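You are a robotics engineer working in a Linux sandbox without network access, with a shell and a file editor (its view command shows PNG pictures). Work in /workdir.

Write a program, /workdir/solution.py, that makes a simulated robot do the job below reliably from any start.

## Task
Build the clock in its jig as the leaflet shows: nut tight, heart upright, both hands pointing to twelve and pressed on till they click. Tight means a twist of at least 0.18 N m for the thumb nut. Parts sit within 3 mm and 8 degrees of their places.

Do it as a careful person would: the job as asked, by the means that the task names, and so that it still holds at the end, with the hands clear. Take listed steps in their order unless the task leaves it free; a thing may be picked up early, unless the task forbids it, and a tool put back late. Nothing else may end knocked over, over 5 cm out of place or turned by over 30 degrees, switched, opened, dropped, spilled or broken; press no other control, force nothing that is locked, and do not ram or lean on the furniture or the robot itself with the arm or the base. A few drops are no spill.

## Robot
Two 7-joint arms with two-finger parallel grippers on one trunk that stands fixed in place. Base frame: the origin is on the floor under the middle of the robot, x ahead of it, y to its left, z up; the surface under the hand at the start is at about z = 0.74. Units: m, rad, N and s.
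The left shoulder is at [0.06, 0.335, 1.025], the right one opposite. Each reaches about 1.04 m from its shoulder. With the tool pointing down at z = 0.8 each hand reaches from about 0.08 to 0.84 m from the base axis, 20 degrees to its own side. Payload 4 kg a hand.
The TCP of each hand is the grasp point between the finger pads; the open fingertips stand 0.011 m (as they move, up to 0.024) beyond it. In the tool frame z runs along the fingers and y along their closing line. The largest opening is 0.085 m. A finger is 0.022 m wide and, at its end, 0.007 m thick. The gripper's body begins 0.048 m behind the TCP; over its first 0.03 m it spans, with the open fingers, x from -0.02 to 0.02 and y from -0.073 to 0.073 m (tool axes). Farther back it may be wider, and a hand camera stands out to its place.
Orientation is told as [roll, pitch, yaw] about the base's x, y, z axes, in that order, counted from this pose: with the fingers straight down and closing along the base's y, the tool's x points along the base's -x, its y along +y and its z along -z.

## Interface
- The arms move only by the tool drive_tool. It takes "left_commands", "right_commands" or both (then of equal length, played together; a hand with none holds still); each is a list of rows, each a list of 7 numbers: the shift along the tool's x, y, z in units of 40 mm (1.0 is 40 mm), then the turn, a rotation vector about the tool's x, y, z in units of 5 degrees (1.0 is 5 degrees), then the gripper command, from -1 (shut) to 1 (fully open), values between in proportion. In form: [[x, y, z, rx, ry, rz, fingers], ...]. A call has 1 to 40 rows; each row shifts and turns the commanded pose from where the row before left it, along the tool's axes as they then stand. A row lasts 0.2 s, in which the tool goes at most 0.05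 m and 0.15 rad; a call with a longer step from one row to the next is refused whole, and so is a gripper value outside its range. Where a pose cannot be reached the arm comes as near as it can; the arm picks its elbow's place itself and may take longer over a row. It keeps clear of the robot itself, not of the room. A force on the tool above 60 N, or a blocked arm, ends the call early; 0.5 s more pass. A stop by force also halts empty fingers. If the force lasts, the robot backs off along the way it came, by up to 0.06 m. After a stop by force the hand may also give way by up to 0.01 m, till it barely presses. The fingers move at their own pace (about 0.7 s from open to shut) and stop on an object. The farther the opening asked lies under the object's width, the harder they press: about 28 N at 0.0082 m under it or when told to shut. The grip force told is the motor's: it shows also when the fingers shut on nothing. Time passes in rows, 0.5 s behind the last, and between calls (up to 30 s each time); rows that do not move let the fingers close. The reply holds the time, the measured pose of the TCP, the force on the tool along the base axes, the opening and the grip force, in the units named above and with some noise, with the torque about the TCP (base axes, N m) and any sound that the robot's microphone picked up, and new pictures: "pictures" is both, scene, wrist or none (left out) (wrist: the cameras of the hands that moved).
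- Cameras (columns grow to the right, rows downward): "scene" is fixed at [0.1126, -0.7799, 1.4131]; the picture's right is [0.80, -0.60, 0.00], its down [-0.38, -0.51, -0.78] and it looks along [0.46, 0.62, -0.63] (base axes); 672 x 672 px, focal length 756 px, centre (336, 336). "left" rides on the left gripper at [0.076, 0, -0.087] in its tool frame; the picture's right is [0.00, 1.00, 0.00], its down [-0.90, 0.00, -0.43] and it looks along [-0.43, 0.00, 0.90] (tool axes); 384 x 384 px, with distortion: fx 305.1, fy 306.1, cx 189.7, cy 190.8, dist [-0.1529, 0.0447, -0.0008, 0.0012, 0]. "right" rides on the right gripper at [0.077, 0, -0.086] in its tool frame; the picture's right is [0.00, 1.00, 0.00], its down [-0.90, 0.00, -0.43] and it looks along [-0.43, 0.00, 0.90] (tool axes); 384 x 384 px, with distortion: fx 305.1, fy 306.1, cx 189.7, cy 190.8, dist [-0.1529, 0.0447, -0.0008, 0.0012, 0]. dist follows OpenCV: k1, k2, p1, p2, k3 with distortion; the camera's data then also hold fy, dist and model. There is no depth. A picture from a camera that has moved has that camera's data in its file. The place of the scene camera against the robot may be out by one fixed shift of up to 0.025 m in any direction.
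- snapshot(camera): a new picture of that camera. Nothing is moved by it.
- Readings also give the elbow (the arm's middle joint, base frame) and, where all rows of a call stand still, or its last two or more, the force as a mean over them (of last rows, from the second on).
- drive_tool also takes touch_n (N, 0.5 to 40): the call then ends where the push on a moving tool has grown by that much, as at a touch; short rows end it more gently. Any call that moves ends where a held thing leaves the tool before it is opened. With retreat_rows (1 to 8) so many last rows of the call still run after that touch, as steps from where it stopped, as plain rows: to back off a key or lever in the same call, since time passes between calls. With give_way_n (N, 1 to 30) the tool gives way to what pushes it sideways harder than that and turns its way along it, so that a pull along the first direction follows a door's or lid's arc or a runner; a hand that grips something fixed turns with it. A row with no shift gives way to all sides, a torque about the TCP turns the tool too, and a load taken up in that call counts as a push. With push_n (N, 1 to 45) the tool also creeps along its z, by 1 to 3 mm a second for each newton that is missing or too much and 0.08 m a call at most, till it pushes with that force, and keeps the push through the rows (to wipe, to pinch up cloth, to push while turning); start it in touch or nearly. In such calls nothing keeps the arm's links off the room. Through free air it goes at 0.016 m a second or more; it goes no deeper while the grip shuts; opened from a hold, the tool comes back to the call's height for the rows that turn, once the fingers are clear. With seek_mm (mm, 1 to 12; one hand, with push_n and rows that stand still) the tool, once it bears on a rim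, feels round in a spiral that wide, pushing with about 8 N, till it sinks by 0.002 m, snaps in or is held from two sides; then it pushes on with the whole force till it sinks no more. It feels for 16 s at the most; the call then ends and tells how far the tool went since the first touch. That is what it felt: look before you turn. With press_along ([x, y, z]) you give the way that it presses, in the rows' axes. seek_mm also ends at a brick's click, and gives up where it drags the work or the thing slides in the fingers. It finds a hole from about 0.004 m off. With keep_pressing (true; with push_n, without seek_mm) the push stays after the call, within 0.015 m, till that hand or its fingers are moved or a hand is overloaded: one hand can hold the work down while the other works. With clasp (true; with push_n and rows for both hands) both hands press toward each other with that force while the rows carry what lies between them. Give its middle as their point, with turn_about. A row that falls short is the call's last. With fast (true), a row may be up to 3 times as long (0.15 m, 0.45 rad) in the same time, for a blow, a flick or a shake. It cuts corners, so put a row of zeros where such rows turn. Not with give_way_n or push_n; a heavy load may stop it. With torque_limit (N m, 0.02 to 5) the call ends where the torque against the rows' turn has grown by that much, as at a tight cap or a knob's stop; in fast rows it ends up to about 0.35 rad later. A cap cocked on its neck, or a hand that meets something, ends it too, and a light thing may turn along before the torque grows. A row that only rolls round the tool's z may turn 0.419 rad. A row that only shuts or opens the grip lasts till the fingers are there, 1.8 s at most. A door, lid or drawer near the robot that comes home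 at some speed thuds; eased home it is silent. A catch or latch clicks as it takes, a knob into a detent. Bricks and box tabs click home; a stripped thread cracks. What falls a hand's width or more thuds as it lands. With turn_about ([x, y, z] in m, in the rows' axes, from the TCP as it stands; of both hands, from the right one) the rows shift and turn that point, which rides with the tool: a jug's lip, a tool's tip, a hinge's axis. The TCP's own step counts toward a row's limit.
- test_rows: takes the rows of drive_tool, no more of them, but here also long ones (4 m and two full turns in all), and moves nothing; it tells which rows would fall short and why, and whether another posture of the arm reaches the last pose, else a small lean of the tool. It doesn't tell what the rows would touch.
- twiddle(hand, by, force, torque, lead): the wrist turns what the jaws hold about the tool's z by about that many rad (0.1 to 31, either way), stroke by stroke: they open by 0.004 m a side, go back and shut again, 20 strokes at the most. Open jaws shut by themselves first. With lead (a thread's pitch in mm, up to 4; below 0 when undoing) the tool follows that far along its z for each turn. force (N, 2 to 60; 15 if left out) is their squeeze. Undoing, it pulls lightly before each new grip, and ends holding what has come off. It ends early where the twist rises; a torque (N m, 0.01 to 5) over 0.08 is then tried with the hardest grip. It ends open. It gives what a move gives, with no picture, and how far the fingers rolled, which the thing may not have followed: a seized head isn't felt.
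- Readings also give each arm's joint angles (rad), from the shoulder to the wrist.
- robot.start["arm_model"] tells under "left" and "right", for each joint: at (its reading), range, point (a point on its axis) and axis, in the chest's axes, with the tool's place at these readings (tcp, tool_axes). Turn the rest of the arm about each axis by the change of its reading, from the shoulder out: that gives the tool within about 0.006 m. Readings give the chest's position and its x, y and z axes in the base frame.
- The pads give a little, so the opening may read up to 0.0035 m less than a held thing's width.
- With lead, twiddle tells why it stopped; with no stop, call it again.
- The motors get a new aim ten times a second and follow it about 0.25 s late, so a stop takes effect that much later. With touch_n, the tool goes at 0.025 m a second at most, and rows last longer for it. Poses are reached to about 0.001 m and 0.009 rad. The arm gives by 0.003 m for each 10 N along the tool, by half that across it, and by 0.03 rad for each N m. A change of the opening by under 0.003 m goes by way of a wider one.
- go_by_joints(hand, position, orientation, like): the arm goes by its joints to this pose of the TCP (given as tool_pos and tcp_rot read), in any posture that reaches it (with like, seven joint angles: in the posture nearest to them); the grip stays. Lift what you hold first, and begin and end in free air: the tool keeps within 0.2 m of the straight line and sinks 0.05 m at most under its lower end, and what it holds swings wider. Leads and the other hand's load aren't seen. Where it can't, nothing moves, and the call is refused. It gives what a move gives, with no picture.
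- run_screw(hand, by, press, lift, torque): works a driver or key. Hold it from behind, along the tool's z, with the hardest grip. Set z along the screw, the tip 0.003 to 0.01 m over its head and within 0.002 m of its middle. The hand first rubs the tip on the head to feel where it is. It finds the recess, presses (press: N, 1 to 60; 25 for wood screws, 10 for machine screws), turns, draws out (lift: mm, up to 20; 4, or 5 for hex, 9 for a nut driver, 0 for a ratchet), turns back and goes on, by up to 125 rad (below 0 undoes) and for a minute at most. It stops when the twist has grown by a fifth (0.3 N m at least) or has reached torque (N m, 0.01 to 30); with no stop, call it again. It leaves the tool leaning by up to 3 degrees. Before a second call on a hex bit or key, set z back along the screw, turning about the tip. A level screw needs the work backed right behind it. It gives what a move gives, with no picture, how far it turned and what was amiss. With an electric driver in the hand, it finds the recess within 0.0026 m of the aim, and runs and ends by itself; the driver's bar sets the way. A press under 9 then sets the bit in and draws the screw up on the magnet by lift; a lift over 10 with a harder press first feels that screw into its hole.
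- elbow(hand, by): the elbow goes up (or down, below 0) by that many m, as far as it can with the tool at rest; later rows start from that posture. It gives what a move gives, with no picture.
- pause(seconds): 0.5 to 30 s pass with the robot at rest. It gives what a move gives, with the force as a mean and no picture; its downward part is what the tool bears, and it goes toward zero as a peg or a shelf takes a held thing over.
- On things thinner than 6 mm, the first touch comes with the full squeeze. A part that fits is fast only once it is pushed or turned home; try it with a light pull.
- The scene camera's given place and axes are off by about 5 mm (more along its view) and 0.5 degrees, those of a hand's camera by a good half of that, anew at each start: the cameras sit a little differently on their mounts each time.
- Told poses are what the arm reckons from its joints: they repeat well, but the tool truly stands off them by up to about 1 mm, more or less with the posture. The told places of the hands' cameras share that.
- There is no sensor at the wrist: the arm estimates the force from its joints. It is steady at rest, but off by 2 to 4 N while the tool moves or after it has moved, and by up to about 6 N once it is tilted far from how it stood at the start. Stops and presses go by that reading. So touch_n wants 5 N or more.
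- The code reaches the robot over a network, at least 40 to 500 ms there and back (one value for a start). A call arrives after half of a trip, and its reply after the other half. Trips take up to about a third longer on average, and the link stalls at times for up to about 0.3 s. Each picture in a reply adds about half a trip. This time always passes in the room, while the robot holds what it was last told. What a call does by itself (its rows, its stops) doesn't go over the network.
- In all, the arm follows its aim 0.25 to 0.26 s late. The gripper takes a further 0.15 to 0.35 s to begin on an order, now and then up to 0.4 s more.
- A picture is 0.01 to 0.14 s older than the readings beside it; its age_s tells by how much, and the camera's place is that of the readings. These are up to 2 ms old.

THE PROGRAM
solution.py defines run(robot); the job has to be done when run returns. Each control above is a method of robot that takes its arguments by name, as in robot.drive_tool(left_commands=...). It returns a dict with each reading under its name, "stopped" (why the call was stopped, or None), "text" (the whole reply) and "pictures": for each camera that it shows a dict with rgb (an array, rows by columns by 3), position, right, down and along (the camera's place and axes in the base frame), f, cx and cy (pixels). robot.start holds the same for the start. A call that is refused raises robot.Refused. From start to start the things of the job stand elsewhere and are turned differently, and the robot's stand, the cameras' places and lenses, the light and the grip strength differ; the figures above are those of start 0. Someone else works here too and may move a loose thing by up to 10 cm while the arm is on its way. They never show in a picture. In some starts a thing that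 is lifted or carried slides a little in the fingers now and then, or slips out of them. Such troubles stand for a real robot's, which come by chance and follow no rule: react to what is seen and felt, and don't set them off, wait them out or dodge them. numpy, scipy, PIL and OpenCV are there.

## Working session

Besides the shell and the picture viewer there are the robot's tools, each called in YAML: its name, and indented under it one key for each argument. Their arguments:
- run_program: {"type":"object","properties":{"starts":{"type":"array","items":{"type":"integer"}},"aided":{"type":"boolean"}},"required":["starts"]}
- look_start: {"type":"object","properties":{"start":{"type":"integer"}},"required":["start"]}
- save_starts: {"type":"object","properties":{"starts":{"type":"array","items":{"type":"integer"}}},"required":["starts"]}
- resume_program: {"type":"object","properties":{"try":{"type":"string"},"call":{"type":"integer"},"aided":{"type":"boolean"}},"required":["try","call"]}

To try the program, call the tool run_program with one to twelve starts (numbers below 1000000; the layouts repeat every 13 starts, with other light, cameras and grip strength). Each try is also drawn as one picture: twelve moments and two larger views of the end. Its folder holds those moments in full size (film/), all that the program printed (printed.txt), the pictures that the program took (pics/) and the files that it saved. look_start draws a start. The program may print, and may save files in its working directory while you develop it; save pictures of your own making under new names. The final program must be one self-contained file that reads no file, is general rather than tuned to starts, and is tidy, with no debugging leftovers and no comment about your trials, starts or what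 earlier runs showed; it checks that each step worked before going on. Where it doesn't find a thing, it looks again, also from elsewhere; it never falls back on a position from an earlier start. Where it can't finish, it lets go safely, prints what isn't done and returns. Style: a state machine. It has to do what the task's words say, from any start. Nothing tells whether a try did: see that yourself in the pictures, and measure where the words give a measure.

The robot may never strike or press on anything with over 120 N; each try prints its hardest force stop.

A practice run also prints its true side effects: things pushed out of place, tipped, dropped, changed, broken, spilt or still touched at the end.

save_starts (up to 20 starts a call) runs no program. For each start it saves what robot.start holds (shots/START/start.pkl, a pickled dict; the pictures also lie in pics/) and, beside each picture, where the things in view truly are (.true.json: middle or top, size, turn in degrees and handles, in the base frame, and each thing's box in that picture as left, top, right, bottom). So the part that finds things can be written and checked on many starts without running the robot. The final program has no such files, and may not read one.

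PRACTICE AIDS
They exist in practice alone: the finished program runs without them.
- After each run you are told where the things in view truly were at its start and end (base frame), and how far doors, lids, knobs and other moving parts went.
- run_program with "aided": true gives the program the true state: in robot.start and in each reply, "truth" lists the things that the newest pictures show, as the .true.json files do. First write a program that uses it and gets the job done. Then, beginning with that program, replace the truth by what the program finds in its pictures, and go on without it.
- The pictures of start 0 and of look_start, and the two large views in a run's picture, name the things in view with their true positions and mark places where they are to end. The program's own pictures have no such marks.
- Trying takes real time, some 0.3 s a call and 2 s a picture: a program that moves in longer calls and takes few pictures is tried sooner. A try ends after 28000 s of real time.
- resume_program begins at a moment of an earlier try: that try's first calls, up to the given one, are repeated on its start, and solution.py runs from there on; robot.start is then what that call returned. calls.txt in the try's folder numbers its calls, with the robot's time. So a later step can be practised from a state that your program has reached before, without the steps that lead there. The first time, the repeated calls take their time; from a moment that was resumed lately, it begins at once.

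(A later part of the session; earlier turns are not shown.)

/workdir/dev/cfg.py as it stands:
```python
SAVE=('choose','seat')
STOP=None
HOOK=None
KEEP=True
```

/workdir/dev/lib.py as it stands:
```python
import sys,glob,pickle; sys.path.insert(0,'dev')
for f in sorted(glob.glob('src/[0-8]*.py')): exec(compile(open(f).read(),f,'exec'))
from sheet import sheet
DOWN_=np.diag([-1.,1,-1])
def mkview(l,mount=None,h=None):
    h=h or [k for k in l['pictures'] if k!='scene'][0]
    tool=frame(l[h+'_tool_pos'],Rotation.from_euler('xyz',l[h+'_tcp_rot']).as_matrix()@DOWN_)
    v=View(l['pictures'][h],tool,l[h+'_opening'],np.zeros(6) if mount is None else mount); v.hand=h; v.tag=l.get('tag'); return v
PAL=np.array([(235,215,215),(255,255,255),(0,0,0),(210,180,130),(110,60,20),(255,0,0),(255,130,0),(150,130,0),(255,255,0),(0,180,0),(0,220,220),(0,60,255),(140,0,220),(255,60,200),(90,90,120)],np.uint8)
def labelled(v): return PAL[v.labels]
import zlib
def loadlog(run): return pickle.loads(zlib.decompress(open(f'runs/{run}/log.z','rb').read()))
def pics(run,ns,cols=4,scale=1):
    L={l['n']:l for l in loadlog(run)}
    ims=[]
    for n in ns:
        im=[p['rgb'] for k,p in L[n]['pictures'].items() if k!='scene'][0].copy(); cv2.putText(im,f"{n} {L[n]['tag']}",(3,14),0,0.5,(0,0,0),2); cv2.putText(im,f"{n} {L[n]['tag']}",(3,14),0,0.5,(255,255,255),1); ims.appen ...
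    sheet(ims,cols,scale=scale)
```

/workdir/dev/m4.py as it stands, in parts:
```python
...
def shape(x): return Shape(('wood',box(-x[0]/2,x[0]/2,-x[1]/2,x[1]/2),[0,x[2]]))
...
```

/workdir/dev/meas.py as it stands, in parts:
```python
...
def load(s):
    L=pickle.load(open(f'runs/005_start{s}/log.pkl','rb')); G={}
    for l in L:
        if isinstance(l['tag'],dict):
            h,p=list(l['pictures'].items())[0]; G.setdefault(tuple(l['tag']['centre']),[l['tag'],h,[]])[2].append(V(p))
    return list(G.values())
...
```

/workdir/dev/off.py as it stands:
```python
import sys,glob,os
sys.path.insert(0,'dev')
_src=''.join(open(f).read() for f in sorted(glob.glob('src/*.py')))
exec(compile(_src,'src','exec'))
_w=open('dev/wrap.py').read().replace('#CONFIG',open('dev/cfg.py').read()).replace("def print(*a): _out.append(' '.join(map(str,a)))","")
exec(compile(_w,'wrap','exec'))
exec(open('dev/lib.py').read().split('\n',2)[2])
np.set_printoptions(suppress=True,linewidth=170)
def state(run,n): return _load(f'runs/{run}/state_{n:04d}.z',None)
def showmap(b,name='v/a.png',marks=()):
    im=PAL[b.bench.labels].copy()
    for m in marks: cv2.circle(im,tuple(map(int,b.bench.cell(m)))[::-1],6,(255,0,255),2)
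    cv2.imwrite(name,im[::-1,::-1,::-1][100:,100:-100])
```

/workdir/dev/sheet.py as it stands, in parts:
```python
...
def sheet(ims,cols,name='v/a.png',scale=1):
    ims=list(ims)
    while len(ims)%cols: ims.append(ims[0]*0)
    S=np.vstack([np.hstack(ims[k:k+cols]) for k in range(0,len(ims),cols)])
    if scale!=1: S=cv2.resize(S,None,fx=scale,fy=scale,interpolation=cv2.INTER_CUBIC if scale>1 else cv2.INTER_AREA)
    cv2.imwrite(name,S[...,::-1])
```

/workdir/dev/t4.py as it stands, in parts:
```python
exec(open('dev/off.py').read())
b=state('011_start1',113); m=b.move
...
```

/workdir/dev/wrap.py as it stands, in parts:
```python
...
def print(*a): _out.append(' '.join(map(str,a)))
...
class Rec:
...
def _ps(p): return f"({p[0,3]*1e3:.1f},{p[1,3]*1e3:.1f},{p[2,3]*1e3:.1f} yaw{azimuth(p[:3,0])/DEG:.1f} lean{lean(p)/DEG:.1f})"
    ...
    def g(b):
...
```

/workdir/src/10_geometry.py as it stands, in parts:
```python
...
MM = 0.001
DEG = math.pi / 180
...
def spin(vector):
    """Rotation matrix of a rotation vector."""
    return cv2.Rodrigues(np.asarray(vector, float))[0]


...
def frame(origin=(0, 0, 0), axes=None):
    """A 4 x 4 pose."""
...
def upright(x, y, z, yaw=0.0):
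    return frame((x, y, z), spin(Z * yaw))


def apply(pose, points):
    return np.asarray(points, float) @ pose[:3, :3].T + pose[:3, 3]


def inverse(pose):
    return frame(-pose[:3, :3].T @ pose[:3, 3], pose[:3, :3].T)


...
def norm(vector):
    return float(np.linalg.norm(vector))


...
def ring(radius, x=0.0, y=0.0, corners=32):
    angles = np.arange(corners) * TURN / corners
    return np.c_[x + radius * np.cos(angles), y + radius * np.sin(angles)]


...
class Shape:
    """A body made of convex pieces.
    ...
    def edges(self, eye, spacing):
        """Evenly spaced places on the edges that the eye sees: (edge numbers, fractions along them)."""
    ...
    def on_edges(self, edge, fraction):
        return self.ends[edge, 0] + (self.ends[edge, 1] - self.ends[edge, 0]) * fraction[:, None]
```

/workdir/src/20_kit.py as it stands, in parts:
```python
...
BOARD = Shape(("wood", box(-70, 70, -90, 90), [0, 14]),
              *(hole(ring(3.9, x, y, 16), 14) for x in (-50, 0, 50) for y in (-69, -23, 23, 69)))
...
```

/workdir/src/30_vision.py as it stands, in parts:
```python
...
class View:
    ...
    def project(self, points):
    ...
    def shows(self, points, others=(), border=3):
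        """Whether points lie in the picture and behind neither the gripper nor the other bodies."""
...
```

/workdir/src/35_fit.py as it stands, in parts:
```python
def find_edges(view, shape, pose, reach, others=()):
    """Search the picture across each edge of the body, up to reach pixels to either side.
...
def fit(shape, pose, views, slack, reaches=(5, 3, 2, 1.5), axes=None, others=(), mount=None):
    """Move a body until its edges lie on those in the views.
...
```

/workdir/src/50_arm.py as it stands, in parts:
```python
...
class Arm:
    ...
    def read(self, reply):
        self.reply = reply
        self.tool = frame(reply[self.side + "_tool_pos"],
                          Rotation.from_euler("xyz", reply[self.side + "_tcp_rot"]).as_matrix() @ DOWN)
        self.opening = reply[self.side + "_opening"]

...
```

```bash
cd /workdir && python3 - <<'P'
import json,glob,numpy as np
for s in range(0,27):
    T={}
    for f in glob.glob(f'shots/{s}/pics/*.true.json'):
        for t in json.load(open(f))['things']:
            T[(t['name'],tuple(t['centre']))]=t
    names=sorted(set(k[0] for k in T))
    if s==0: print(names); print([ (t['name'],t['size']) for t in T.values() if 'hand' in t['name'] or 'nut' in t['name'] or 'square' in t['name']])
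    jig=[t for t in T.values() if 'jig' in t['name']]
    print(s,len(T),[(t['name'],t['centre'][:2],t['yaw']) for t in T.values() if t['name'] in('clock dial','clock movement')], [(t['name'],t['tilt'],t['foot_top_z']) for t in T.values() if t['tilt']>5 or t['foot_top_z'][0]>0.742])
P
tail -50 runs/011_start1/debug.txt | cut -c1-220
```

```text
['clock dial', 'clock movement', 'heart peg', 'hour hand', 'round peg', 'square peg', 'thumb nut']
[('square peg', [0.018, 0.018, 0.022]), ('square peg', [0.018, 0.018, 0.022]), ('square peg', [0.018, 0.018, 0.022]), ('thumb nut', [0.025, 0.025, 0.009]), ('hour hand', [0.016, 0.054, 0.01])]
0 16 [('clock movement', [0.561, -0.002], 104.0), ('clock dial', [0.47, -0.441], -49.0)] []
1 16 [('clock movement', [0.396, 0.039], -162.0), ('clock dial', [0.581, -0.523], -126.0)] []
2 16 [('clock movement', [0.499, 0.103], 154.0), ('clock dial', [0.611, -0.375], 23.0)] []
3 16 [('clock movement', [0.409, -0.159], 119.0), ('clock dial', [0.477, -0.54], -154.0)] []
4 16 [('clock movement', [0.589, -0.014], -7.0), ('clock dial', [0.524, -0.399], -152.0)] []
5 16 [('clock movement', [0.585, 0.015], -10.0), ('clock dial', [0.595, -0.463], 81.0)] []
6 16 [('clock movement', [0.583, -0.095], -95.0), ('clock dial', [0.491, -0.523], -61.0)] []
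7 16 [('clock movement', [0.555, -0.001], -86.0), ('clock dial', [0.415, -0.404], 156.0)] [('square peg', 90, [0.74, 0.758])]
8 16 [('clock movement', [0.497, -0.082], -175.0), ('clock dial', [0.675, -0.525], 79.0)] [('round peg', 90, [0.738, 0.762])]
9 16 [('clock movement', [0.631, 0.107], 90.0), ('clock dial', [0.581, -0.379], -9.0)] []
10 16 [('clock movement', [0.538, -0.049], 71.0), ('clock dial', [0.569, -0.53], -95.0)] [('square peg', 90, [0.74, 0.758])]
11 16 [('clock movement', [0.666, 0.22], 7.0), ('clock dial', [0.514, -0.549], 69.0)] [('round peg', 180, [0.74, 0.764]), ('round peg', 49, [0.733, 0.766])]
12 16 [('clock movement', [0.583, -0.022], -95.0), ('clock dial', [0.647, -0.411], -171.0)] []
13 16 [('clock movement', [0.561, -0.002], 104.0), ('clock dial', [0.47, -0.441], -49.0)] []
14 16 [('clock movement', [0.396, 0.039], -162.0), ('clock dial', [0.581, -0.523], -126.0)] []
15 16 [('clock movement', [0.499, 0.103], 154.0), ('clock dial', [0.611, -0.375], 23.0)] []
16 16 [('clock movement', [0.409, -0.159], 119.0), ('clock dial', [0.477, -0.54], -154.0)] []
17 16 [('clock movement', [0.589, -0.014], -7.0), ('clock dial', [0.524, -0.399], -152.0)] []
18 16 [('clock movement', [0.585, 0.015], -10.0), ('clock dial', [0.595, -0.463], 81.0)] []
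19 16 [('clock movement', [0.583, -0.095], -95.0), ('clock dial', [0.491, -0.523], -61.0)] []
20 16 [('clock movement', [0.555, -0.001], -86.0), ('clock dial', [0.415, -0.404], 156.0)] [('square peg', 90, [0.74, 0.758])]
21 16 [('clock movement', [0.497, -0.081], -175.0), ('clock dial', [0.675, -0.525], 79.0)] [('round peg', 90, [0.738, 0.762])]
22 16 [('clock movement', [0.631, 0.107], 90.0), ('clock dial', [0.581, -0.379], -9.0)] []
23 16 [('clock movement', [0.538, -0.049], 71.0), ('clock dial', [0.569, -0.53], -95.0)] [('square peg', 90, [0.74, 0.758])]
24 16 [('clock movement', [0.666, 0.22], 7.0), ('clock dial', [0.514, -0.549], 69.0)] [('round peg', 180, [0.74, 0.764]), ('round peg', 49, [0.733, 0.766])]
25 16 [('clock movement', [0.583, -0.022], -95.0), ('clock dial', [0.647, -0.411], -171.0)] []
26 16 [('clock movement', [0.561, -0.002], 103.0), ('clock dial', [0.469, -0.441], -49.0)] []
#93 t486.6 grasp hour hand (692)
   #94 fit HOUR_HAND (708.5,-66.4,741.0 yaw177.7 lean0.0) ag 0.12 d[-0.1  2.2  0. ] w[-0.   0.  -2.4]
the hour hand is no longer where it was
   opening 24.8 tool-put 
#94 t489.9 locate hour hand (696)
   #97 search hour hand (755.9,-94.3,742.0 yaw174.2 lean0.0) iou 0.92 ag 0.98 paint blue 0.7s
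#97 t496.7 plan hour hand (706)
   cost 1.66 right grasp[757.2,-94.2,769.5,-174,12] put[679.3,-391.2,767.5,-300,12] w15.8 op24.8 final False 0.3s
#97 t496.7 grasp hour hand (706)
   #98 fit HOUR_HAND (755.9,-93.8,742.0 yaw174.3 lean0.0) ag 0.99 d[ 0.   0.5 -0. ] w[0.  0.  0.1]
   opening 15.1 tool-put 
#101 t506.5 set_down hour hand (718)
   #102 hold d[0.6 0.3 0.5] w[-0.   1.3  0. ] lean 1 ag 0.80 0.7s truth-fit [0.  0.1 1.2] tilt 0 yaw -0
#105 t519.8 locate hour hand (736)
   #107 search hour hand (680.2,-390.7,740.8 yaw47.0 lean0.0) iou 0.92 ag 0.92 paint blue 0.8s
#107 t526.9 plan hour hand (745)
   cost 4.34 right grasp[674.9,-396.5,768.3,-133,12] put[605.0,-179.2,823.8,-181,12] w15.8 op24.8 final True 0.2s
#107 t526.9 grasp hour hand (745)
   #108 fit HOUR_HAND (680.2,-390.3,740.9 yaw47.3 lean0.0) ag 0.96 d[-0.1  0.5  0. ] w[-0.  -0.   0.3]
   opening 15.6 tool-put 
#111 t537.5 align hour hand (756)
   #112 hold d[ 0.2  0.3 -0.9] w[ 0.3  1.7 -0.1] lean 2 ag 0.90 0.8s truth-fit [-0.4  0.6  1.6] tilt 0 yaw 0
   #112 fit DIAL (613.7,-179.1,765.9 yaw-0.9 lean0.0) ag 0.98 d[0.9 0.2 0.1] w[ 0.   0.  -0.4]
#113 t543.4 seat hour hand (765)
   #114 t546.7 drive_tool {'touch_n': 6} [ 606.4 -179.6  823.6] F [-0.6, -0.5, 2.2] op 0.0156 heard: snap | stopped in row 10 (right): TOUCH
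   #115 t548.3 drive_tool {'push_n': 8} [ 606.5 -179.5  823.5] F [-3.0, -1.2, 8.8] op 0.0156 
   #116 t549.9 drive_tool {'push_n': 20} [ 607.  -179.3  821.2] F [-6.3, -3.7, 17.3] op 0.0156 
   opening 15.6 tool-put [ 0.7 -0.7 -1.9]
#116 t549.9 check hour hand (775)
   #118 fit HOUR_HAND (614.1,-179.8,797.7 yaw-0.4 lean0.0) ag 0.94 d[ 1.3 -0.5  1.4] w[0.  0.  0.2]
#118 t554.1 locate minute hand (782)
   #121 search minute hand (506.4,-289.6,737.1 yaw129.3 lean0.0) iou 0.90 ag 0.79 paint red 1.3s
#121 t566.9 plan minute hand (797)
   cost 1.93 right grasp[506.4,-289.6,762.8,-63,0] put[612.8,-179.3,833.1,-193,0] w15.8 op24.8 final True 0.2s
#121 t566.9 grasp minute hand (798)
   #124 fit MINUTE_HAND (505.2,-289.1,737.2 yaw128.5 lean0.0) ag 0.77 d[-1.2  0.6  0.1] w[ 0.  -0.  -0.9]
   opening 15.6 tool-put 
#127 t588.6 align minute hand (818)
   #128 hold d[ 2.7  0.7 -3.9] w[ 0.3  1.  -0.7] lean 1 ag 0.74 0.6s truth-fit [-0.5 -0.6  2.3] tilt 0 yaw 1
   #128 fit DIAL (614.0,-179.1,765.9 yaw-0.5 lean0.0) ag 0.98 d[1.1 0.2 0.1] w[0.  0.  0.1]
#129 t596.3 seat minute hand (832)
   #130 t599.0 drive_tool {'touch_n': 6} [ 612.  -178.   836.9] F [-1.1, -1.3, 1.8] op 0.0156 stopped in row 8 (right): TOUCH
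   #131 t600.5 drive_tool {'push_n': 8} [ 612.9 -177.7  836.5] F [-1.4, -1.8, 6.9] op 0.0156 
   #132 t604.8 drive_tool {'push_n': 10, 'seek_mm': 4} [ 612.1 -179.5  830.7] F [-1.5, 1.0, 1.6] op 0.0156 the right tool went since the first touch: [-0.001, -0.0019, -0.0057] | heard: snap | stopped in row 4 (right): i
   #133 t606.4 drive_tool {'push_n': 8} [ 612.4 -179.5  830.6] F [-3.4, -0.1, 7.9] op 0.0156 
   #134 t608.1 drive_tool {'push_n': 20} [ 613.6 -179.5  828.4] F [-5.2, -2.5, 19.4] op 0.0156 
   opening 15.6 tool-put [ 1.5 -1.5 -2.1]
#134 t608.1 check minute hand (854)
   #136 fit MINUTE_HAND (615.1,-180.2,808.5 yaw-0.1 lean0.0) ag 0.81 d[ 2.3 -0.9  1.2] w[0.  0.  0.5]
#136 t612.3 finish  (860)
```

```bash
cd /workdir && cat > dev/ms.py <<'P'
exec(open('dev/off.py').read())
from scipy.optimize import least_squares
def measure(make,dims,groups,Ws=(5,4,3,2,2,1.5,1.5),zoom=4,half=55):
    names=list(dims); nd=len(names); x=np.r_[[dims[k] for k in names],np.zeros(6*len(groups))]; x0=x.copy()
    def P(x,k):
        p=groups[k][1]; d=x[nd+6*k:nd+6*k+6]*np.isin(range(6),groups[k][2])
        return frame(p[:3,3]+d[:3]*MM,spin(d[3:]*DEG)@p[:3,:3])
    def find(v,shape,pose,W):
        eye=apply(inverse(pose),v.eye); sp=max(1.5*norm(eye)/v.focal[0],np.ptp(shape.points,axis=0).max()/90)
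        e,f=shape.edges(eye,sp); seen=v.shows(apply(pose,shape.on_edges(e,f)),(),W+2)
        loc,n,q,w=find_edges(v,shape,pose,W)
        return e[seen],f[seen],n,q,w
    for it,W in enumerate(Ws):
        sh=make(**dict(zip(names,x[:nd])))
        D=[(k,v,find(v,sh,P(x,k),W)) for k,g in enumerate(groups) for v in g[0]]
        def res(x):
            sh=make(**dict(zip(names,x[:nd])))
            return np.r_[np.concatenate([((v.project(apply(P(x,k),sh.on_edges(e,f)))-q)*n).sum(1)*w for k,v,(e,f,n,q,w) in D]),(x-x0)[:nd]*(5 if it<1 else 0.3),x[nd:]*0.02]
        r=least_squares(res,x,loss='cauchy',f_scale=max(W/4,0.3),max_nfev=8); x=r.x
    print({k:round(float(a),2) for k,a in zip(names,x)},'mad',np.median(abs(r.fun)).round(3))
    for k in range(len(groups)): print('   ',_ps(P(x,k)))
    out=[]; sh=make(**dict(zip(names,x[:nd])))
    for k,v,(e,f,n,q,w) in D:
        uv=v.project(apply(P(x,k),sh.on_edges(e,f))); c=((uv.max(0)+uv.min(0))/2).round()
        M=np.array([[zoom,0,-(c[0]-half)*zoom],[0,zoom,-(c[1]-half)*zoom]],float)
        im=cv2.warpAffine(v.rgb,M,(int(2*half*zoom),)*2,flags=cv2.INTER_CUBIC).clip(0,255).astype(np.uint8)
        for u in uv: cv2.circle(im,tuple(map(int,((u-c+half)*zoom).round())),1,(0,255,255),-1)
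        out.append(im)
    return out
P
cat > dev/m5.py <<'P'
exec(open('dev/ms.py').read())
L={l['n']:l for l in loadlog('011_start1')}; print(sorted(L))
m=np.array([1.7,-1.6,-6.8,1.6,-5.1,9.2])*1e-3
V=lambda *ns:[mkview(L[n],m) for n in ns]
def mk(r,h,w,l,k,w0,z0,z1): return Shape(('red',ring(r),[0,h]),('red',[(3,-w0),(k,-w),(l,0),(k,w),(3,w0)],[z0,z1]))
o=measure(mk,dict(r=7.9,h=12.5,w=5.8,l=67,k=47,w0=2.5,z0=1.5,z1=3.3),[(V(120,121,124),upright(.5055,-.2893,.7402,129*DEG),(0,1,5))],half=70,zoom=3)
o+=measure(mk,dict(r=7.9,h=10,w=7.75,l=46,k=32,w0=2.5,z0=1.5,z1=3.3),[(V(92,93),upright(.7086,-.0686,.7402,180*DEG),(0,1,5)),(V(96,97,98),upright(.7559,-.094,.7402,174*DEG),(0,1,5)),(V(106,107,108),upright(.6802,-.3905,.7402,47*DEG),(0,1,5))],half=52.5,zoom=4)
sheet(o[:3]+o[5:8],3)
P
python3 dev/m5.py; cat dev/sheet.py
```

```text
[91, 92, 93, 94, 95, 96, 97, 98, 102, 105, 106, 107, 108, 112, 118, 120, 121, 124, 128, 136]
{'r': 8.93, 'h': -2.64, 'w': 6.34, 'l': 76.37, 'k': 53.76, 'w0': 3.26, 'z0': -3.66, 'z1': -3.75} mad 0.23
    (508.5,-294.8,740.2 yaw128.3 lean0.0)
{'r': 7.98, 'h': 10.74, 'w': 7.89, 'l': 45.96, 'k': 32.12, 'w0': 2.42, 'z0': 0.76, 'z1': 3.58} mad 0.214
    (708.5,-68.7,740.2 yaw-179.9 lean0.0)
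    (755.6,-94.3,740.2 yaw174.2 lean0.0)
    (680.2,-390.4,740.2 yaw47.3 lean0.0)
import sys,pickle,cv2,numpy as np
def sheet(ims,cols,name='v/a.png',scale=1):
    ims=list(ims)
    while len(ims)%cols: ims.append(ims[0]*0)
    S=np.vstack([np.hstack(ims[k:k+cols]) for k in range(0,len(ims),cols)])
    if scale!=1: S=cv2.resize(S,None,fx=scale,fy=scale,interpolation=cv2.INTER_CUBIC if scale>1 else cv2.INTER_AREA)
    cv2.imwrite(name,S[...,::-1])
```

View /workdir/v/a.png

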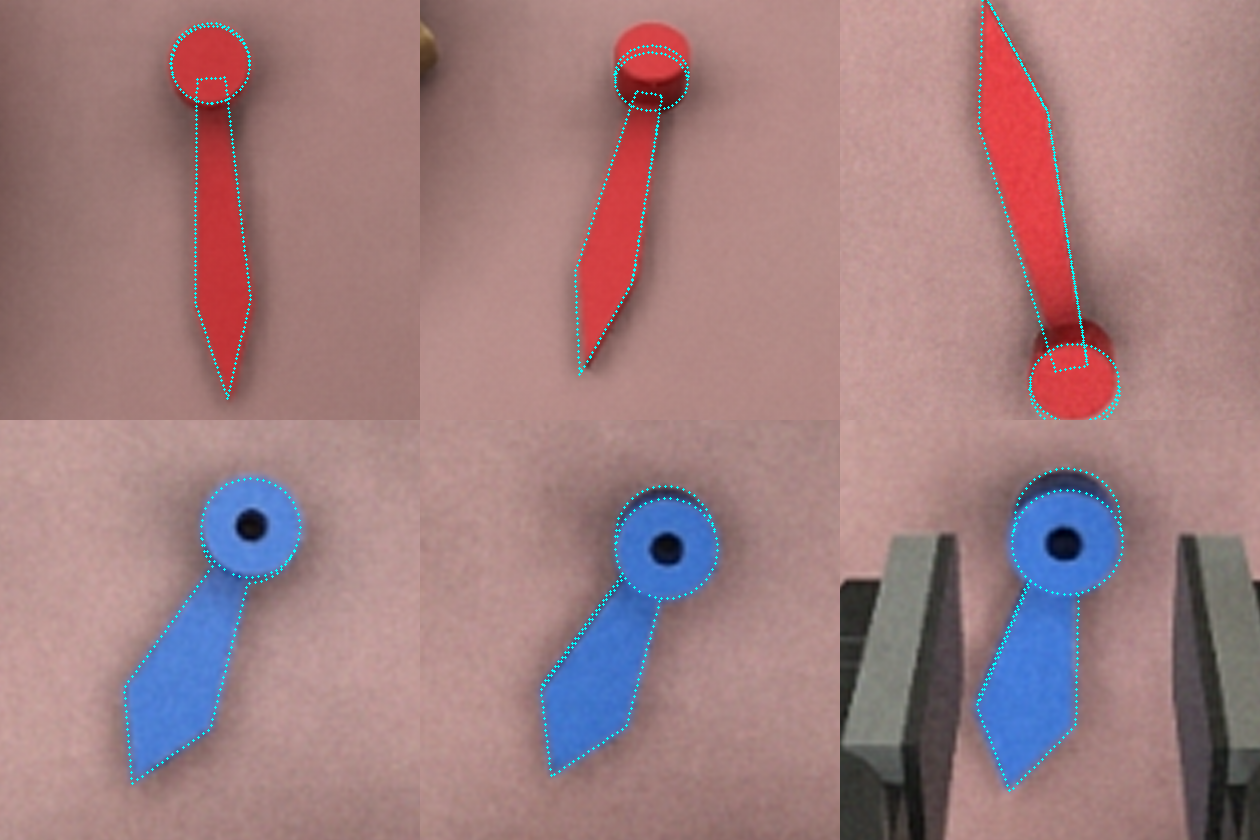

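```bash
cd /workdir && cat > dev/m5.py <<'P'
exec(open('dev/ms.py').read())
L={l['n']:l for l in loadlog('011_start1')}
m=np.array([1.7,-1.6,-6.8,1.6,-5.1,9.2])*1e-3
V=lambda *ns:[mkview(L[n],m) for n in ns]
print([v.hand for v in V(120,121,124)])
def mk(h,w,l,k,r=7.95,w0=2.4,z0=0.8,z1=3.3): return Shape(('red',ring(r),[0,h]),('red',[(3,-w0),(k,-w),(l,0),(k,w),(3,w0)],[z0,z1]))
for h in (8,10,12):
  o=measure(mk,dict(h=h,w=5.8,l=70,k=49),[(V(120,121,124),upright(.5065,-.291,.7402,128.5*DEG),(0,1,5))],Ws=(8,6,5,4,3,2,2,1.5),half=70,zoom=3)
sheet(o,3)
P
python3 dev/m5.py; grep -i -A3 "minute" runs/011_start1/printed.txt | head; python3 - <<'P'
import pickle,zlib
L=pickle.loads(zlib.decompress(open('/workdir/runs/011_start1/log.z','rb').read()))
for l in L:
    T=l.get('truth') or []
    T=T['things'] if isinstance(T,dict) else T
    for t in T:
        if 'hand' in t['name'] or 'nut' in t['name']: print(l['n'],t['name'],t['centre'],t['size'],t['yaw'],t['foot_top_z'])
P
```

```text
['left', 'left', 'right']
{'h': 11.64, 'w': 7.36, 'l': 75.76, 'k': 51.79} mad 0.416
    (507.2,-293.0,740.2 yaw128.7 lean0.0)
{'h': 11.62, 'w': 7.35, 'l': 75.73, 'k': 51.92} mad 0.429
    (507.2,-293.1,740.2 yaw128.7 lean0.0)
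{'h': 11.67, 'w': 7.36, 'l': 75.75, 'k': 51.8} mad 0.414
    (507.2,-293.0,740.2 yaw128.7 lean0.0)
91 thumb nut [0.614, -0.18, 0.789] [0.025, 0.025, 0.009] -169.0 [0.785, 0.794]
91 hour hand [0.69, -0.069, 0.745] [0.016, 0.054, 0.01] 91.0 [0.74, 0.75]
92 thumb nut [0.614, -0.18, 0.789] [0.025, 0.025, 0.009] -169.0 [0.785, 0.794]
92 hour hand [0.69, -0.069, 0.745] [0.016, 0.054, 0.01] 91.0 [0.74, 0.75]
93 thumb nut [0.614, -0.18, 0.789] [0.025, 0.025, 0.009] -169.0 [0.785, 0.794]
93 hour hand [0.69, -0.069, 0.745] [0.016, 0.054, 0.01] 91.0 [0.74, 0.75]
94 thumb nut [0.614, -0.18, 0.789] [0.025, 0.025, 0.009] -169.0 [0.785, 0.794]
94 hour hand [0.737, -0.093, 0.745] [0.016, 0.054, 0.01] 85.0 [0.74, 0.75]
95 thumb nut [0.614, -0.18, 0.789] [0.025, 0.025, 0.009] -169.0 [0.785, 0.794]
95 hour hand [0.737, -0.093, 0.745] [0.016, 0.054, 0.01] 85.0 [0.74, 0.75]
96 thumb nut [0.614, -0.18, 0.789] [0.025, 0.025, 0.009] -169.0 [0.785, 0.794]
96 hour hand [0.737, -0.093, 0.745] [0.016, 0.054, 0.01] 85.0 [0.74, 0.75]
97 thumb nut [0.614, -0.18, 0.789] [0.025, 0.025, 0.009] -169.0 [0.785, 0.794]
97 hour hand [0.737, -0.093, 0.745] [0.016, 0.054, 0.01] 85.0 [0.74, 0.75]
98 thumb nut [0.614, -0.18, 0.789] [0.025, 0.025, 0.009] -169.0 [0.785, 0.794]
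98 hour hand [0.737, -0.093, 0.745] [0.016, 0.054, 0.01] 85.0 [0.74, 0.75]
102 thumb nut [0.614, -0.18, 0.789] [0.025, 0.025, 0.009] -169.0 [0.785, 0.794]
102 hour hand [0.692, -0.377, 0.782] [0.016, 0.054, 0.01] -42.0 [0.777, 0.787]
105 thumb nut [0.614, -0.18, 0.789] [0.025, 0.025, 0.009] -169.0 [0.785, 0.794]
105 hour hand [0.693, -0.377, 0.745] [0.016, 0.054, 0.01] -42.0 [0.74, 0.75]
106 thumb nut [0.614, -0.18, 0.789] [0.025, 0.025, 0.009] -169.0 [0.785, 0.794]
106 hour hand [0.693, -0.377, 0.745] [0.016, 0.054, 0.01] -42.0 [0.74, 0.75]
107 thumb nut [0.614, -0.18, 0.789] [0.025, 0.025, 0.009] -169.0 [0.785, 0.794]
107 hour hand [0.693, -0.377, 0.745] [0.016, 0.054, 0.01] -42.0 [0.74, 0.75]
108 thumb nut [0.614, -0.18, 0.789] [0.025, 0.025, 0.009] -169.0 [0.785, 0.794]
108 hour hand [0.693, -0.377, 0.745] [0.016, 0.054, 0.01] -42.0 [0.74, 0.75]
112 thumb nut [0.614, -0.18, 0.789] [0.025, 0.025, 0.009] -169.0 [0.785, 0.794]
112 hour hand [0.632, -0.18, 0.829] [0.016, 0.054, 0.01] -90.0 [0.824, 0.834]
118 thumb nut [0.614, -0.18, 0.789] [0.025, 0.025, 0.009] -168.0 [0.785, 0.794]
118 hour hand [0.634, -0.18, 0.8] [0.016, 0.054, 0.01] -90.0 [0.795, 0.805]
120 thumb nut [0.614, -0.18, 0.789] [0.025, 0.025, 0.009] -168.0 [0.785, 0.794]
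120 hour hand [0.634, -0.18, 0.8] [0.016, 0.054, 0.01] -90.0 [0.795, 0.805]
120 minute hand [0.486, -0.265, 0.746] [0.016, 0.076, 0.012] 40.0 [0.74, 0.752]
121 thumb nut [0.614, -0.18, 0.789] [0.025, 0.025, 0.009] -168.0 [0.785, 0.794]
121 hour hand [0.634, -0.18, 0.8] [0.016, 0.054, 0.01] -90.0 [0.795, 0.805]
121 minute hand [0.486, -0.265, 0.746] [0.016, 0.076, 0.012] 40.0 [0.74, 0.752]
124 thumb nut [0.614, -0.18, 0.789] [0.025, 0.025, 0.009] -168.0 [0.785, 0.794]
124 hour hand [0.634, -0.18, 0.8] [0.016, 0.054, 0.01] -90.0 [0.795, 0.805]
124 minute hand [0.486, -0.265, 0.746] [0.016, 0.076, 0.012] 40.0 [0.74, 0.752]
128 thumb nut [0.614, -0.18, 0.789] [0.025, 0.025, 0.009] -168.0 [0.785, 0.794]
128 hour hand [0.634, -0.18, 0.8] [0.016, 0.054, 0.01] -90.0 [0.795, 0.805]
128 minute hand [0.644, -0.18, 0.836] [0.016, 0.076, 0.012] -89.0 [0.83, 0.842]
136 thumb nut [0.614, -0.18, 0.789] [0.025, 0.025, 0.009] -168.0 [0.785, 0.794]
136 hour hand [0.633, -0.18, 0.8] [0.016, 0.054, 0.01] -89.0 [0.795, 0.805]
136 minute hand [0.644, -0.18, 0.812] [0.016, 0.076, 0.012] -89.0 [0.806, 0.818]
```

View /workdir/v/a.png

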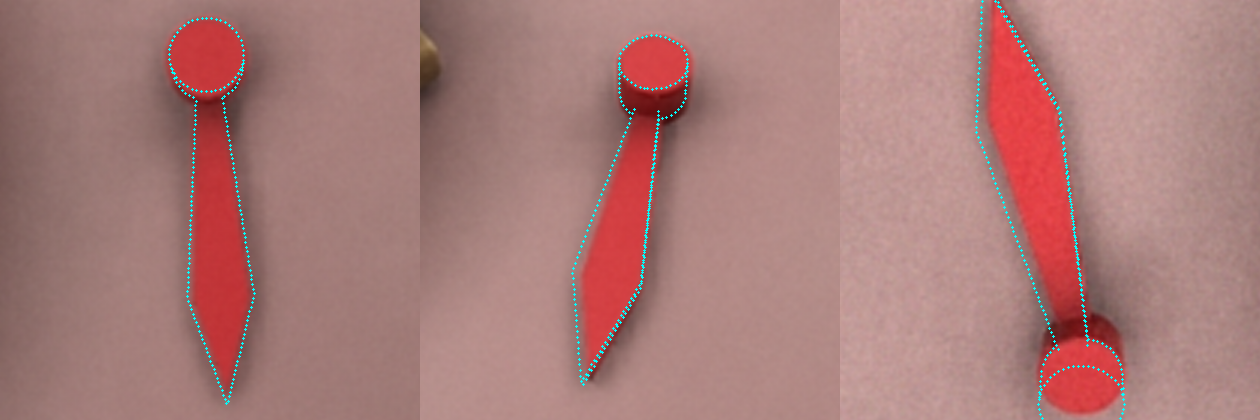

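```bash
cd /workdir && cat > dev/m5.py <<'P'
exec(open('dev/ms.py').read())
L0={l['n']:l for l in loadlog('010_start1')}
vs=[mkview(l) for n,l in L0.items() if 10<n<=15]
ml=np.zeros(6)
p,ag=fit(BOARD,upright(.632,.15,.74,-2*DEG),vs,(12,12,1,0,0,5),(16,12,8,5,3,2,1.5),mount=ml); print(_ps(p),ag,ml*1e3)
L={l['n']:l for l in loadlog('011_start1')}
m=np.array([1.7,-1.6,-6.8,1.6,-5.1,9.2])*1e-3
V=lambda *ns:[mkview(L[n],m if 'right' in L[n]['pictures'] else ml) for n in ns]
def mk(h,w,l,k,r=7.95,w0=2.4,z0=0.8,z1=3.3): return Shape(('red',ring(r),[0,h]),('red',[(3,-w0),(k,-w),(l,0),(k,w),(3,w0)],[z0,z1]))
o=measure(mk,dict(h=12,w=5.8,l=68,k=48,z1=3.3,w0=2.4),[(V(120,121),upright(.5055,-.289,.7402,129*DEG),(0,1,2,5)),(V(124),upright(.5055,-.289,.7402,129*DEG),(0,1,5))],Ws=(6,5,4,3,2,2,1.5),half=70,zoom=3)
sheet(o,3)
P
python3 dev/m5.py
```

```text
(630.3,149.5,740.1 yaw-0.1 lean0.0) 0.9293742179870605 [-1.36095754 -0.230473    8.597646    1.9821025   2.97187375 -3.38893036]
{'h': 11.68, 'w': 6.09, 'l': 68.45, 'k': 47.75, 'z1': 0.95, 'w0': 2.87} mad 0.184
    (506.2,-288.3,736.9 yaw129.9 lean0.0)
    (504.7,-288.1,740.2 yaw129.0 lean0.0)
```

View /workdir/v/a.png

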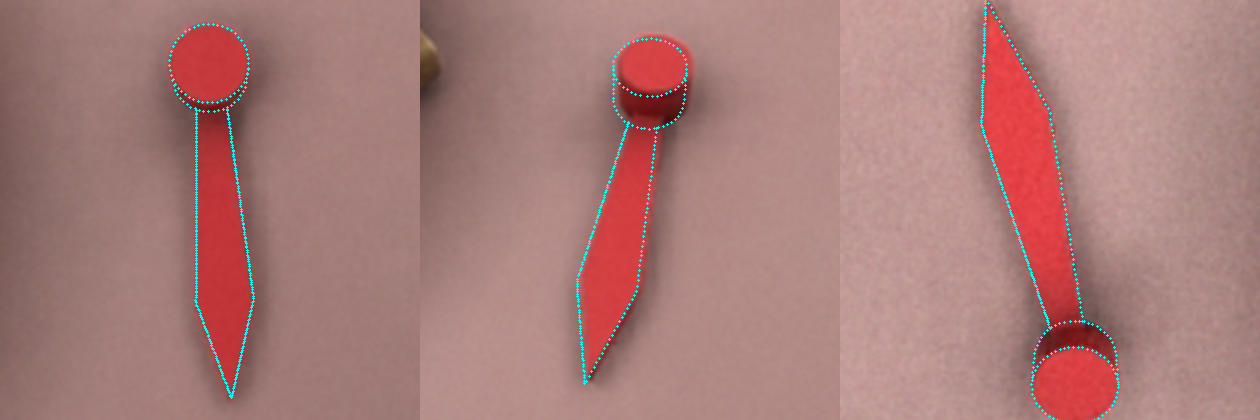

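```bash
cd /workdir && python3 - <<'P'
import pickle,zlib
L=pickle.loads(zlib.decompress(open('/workdir/runs/011_start1/log.z','rb').read()))
print([k for k in L[-1]])
P
grep -n -i "heard" runs/*/debug.txt | cut -c1-260 | head; cat runs/011_start1/printed.txt | tail -30 | cut -c1-400; cat dev/x2.py
```

```text
['stopped', 'time_s', 'left_tool_pos', 'left_tcp_rot', 'left_wrist_force', 'left_wrist_torque', 'left_opening', 'left_grip_force', 'left_joint angles', 'left_elbow', 'right_tool_pos', 'right_tcp_rot', 'right_wrist_force', 'right_wrist_torque', 'right_opening', 'right_grip_force', 'right_joint angles', 'right_elbow', "right joints allow a turn about the tool's z of", 'chest position', 'chest axes', 'truth', 'pictures', 'tag', 'n']
runs/009_start0/debug.txt:15:   #37 t137.4 drive_tool {} [ 509.9 -101.   870.4] F [1.5, 0.8, -0.8] op 0.0097 right joints allow a turn about the tool's z of: [6.283, -0.349] | heard: thud | stopped in row 10 (right hand): the held thing left the tool; the comm
runs/011_start1/debug.txt:86:   #114 t546.7 drive_tool {'touch_n': 6} [ 606.4 -179.6  823.6] F [-0.6, -0.5, 2.2] op 0.0156 heard: snap | stopped in row 10 (right): TOUCH
runs/011_start1/debug.txt:105:   #132 t604.8 drive_tool {'push_n': 10, 'seek_mm': 4} [ 612.1 -179.5  830.7] F [-1.5, 1.0, 1.6] op 0.0156 the right tool went since the first touch: [-0.001, -0.0019, -0.0057] | heard: snap | stopped in row 4 (right): it sank and
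time_s: 452.2
left_tool_pos: [0.3597, 0.5196, 1.0197]
left_tcp_rot: [0.0, -0.002, -2.792]
left_wrist_force: [-1.5, 1.0, 0.4]
left_mean force: [-1.38, 
{'stopped': 'the twist at the wrist rose to the torque asked for', 'time_s': 452.2, 'left_tool_pos': [0.3597, 0.5196, 1.0197], 'left_tcp_rot': [0.0, -
time_s: 464.3
left_tool_pos: [0.3597, 0.5196, 1.0197]
left_tcp_rot: [0.0, -0.002, -2.792]
left_wrist_force: [-0.9, 0.6, 0.8]
left_mean force: [-0.92, 
{'stopped': 'the twist at the wrist rose to the torque asked for', 'time_s': 464.3, 'left_tool_pos': [0.3597, 0.5196, 1.0197], 'left_tcp_rot': [0.0, -
turned -0.004000000000000448 [0.09, 0.07, 0.03]
turned 0.0 [0.01, 0.22, 0.11]
the hour hand is no longer where it was
calls 138 cpu 12 built 5
RESUME=('010_start1',76)
def HOOK(b):
    arm=b.right; dial=b.bench.built[b.dial]
    stance = arm.stance_of(tool_pose([*apply(dial, [0, 0, 19.3 * MM + finger_tip(0.025) + 3 * MM]), math.pi, 0]))
    arm.travel(arm.above(stance, 0.03), 0.036); arm.lower(stance)
    for k in range(2):
        o=b.robot.twiddle(hand='right',by=10,force=15,torque=0.25,lead=1.0); arm.read(o); arm.resync(); print(o['text']); print({k:v for k,v in o.items() if k not in('text','truth')})
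    arm.grip(SHUT)
    for lim in (0.15,0.22):
        s=arm.stance.copy(); 
        arm.drive([s+np.array([0,0,0,-0.015*k,0]) for k in range(1,20)],torque_limit=lim); print('turned',(arm.stance-s)[3],arm.reply['right_wrist_torque'])
        arm.grip(0.036); arm.drive(arm.line(s)); arm.grip(SHUT)
    arm.grip(0.036); arm.drive(arm.line(arm.above(arm.stance,0.04)),still=1,picture=True)
    fit(NUT, dial @ upright(0, 0, 20 * MM), [arm.view()], (0.5, 0.5, 5, 0, 0, 10), (10, 6, 3, 2))
    b.steps=b.steps[:3]+b.steps[-2:]
```

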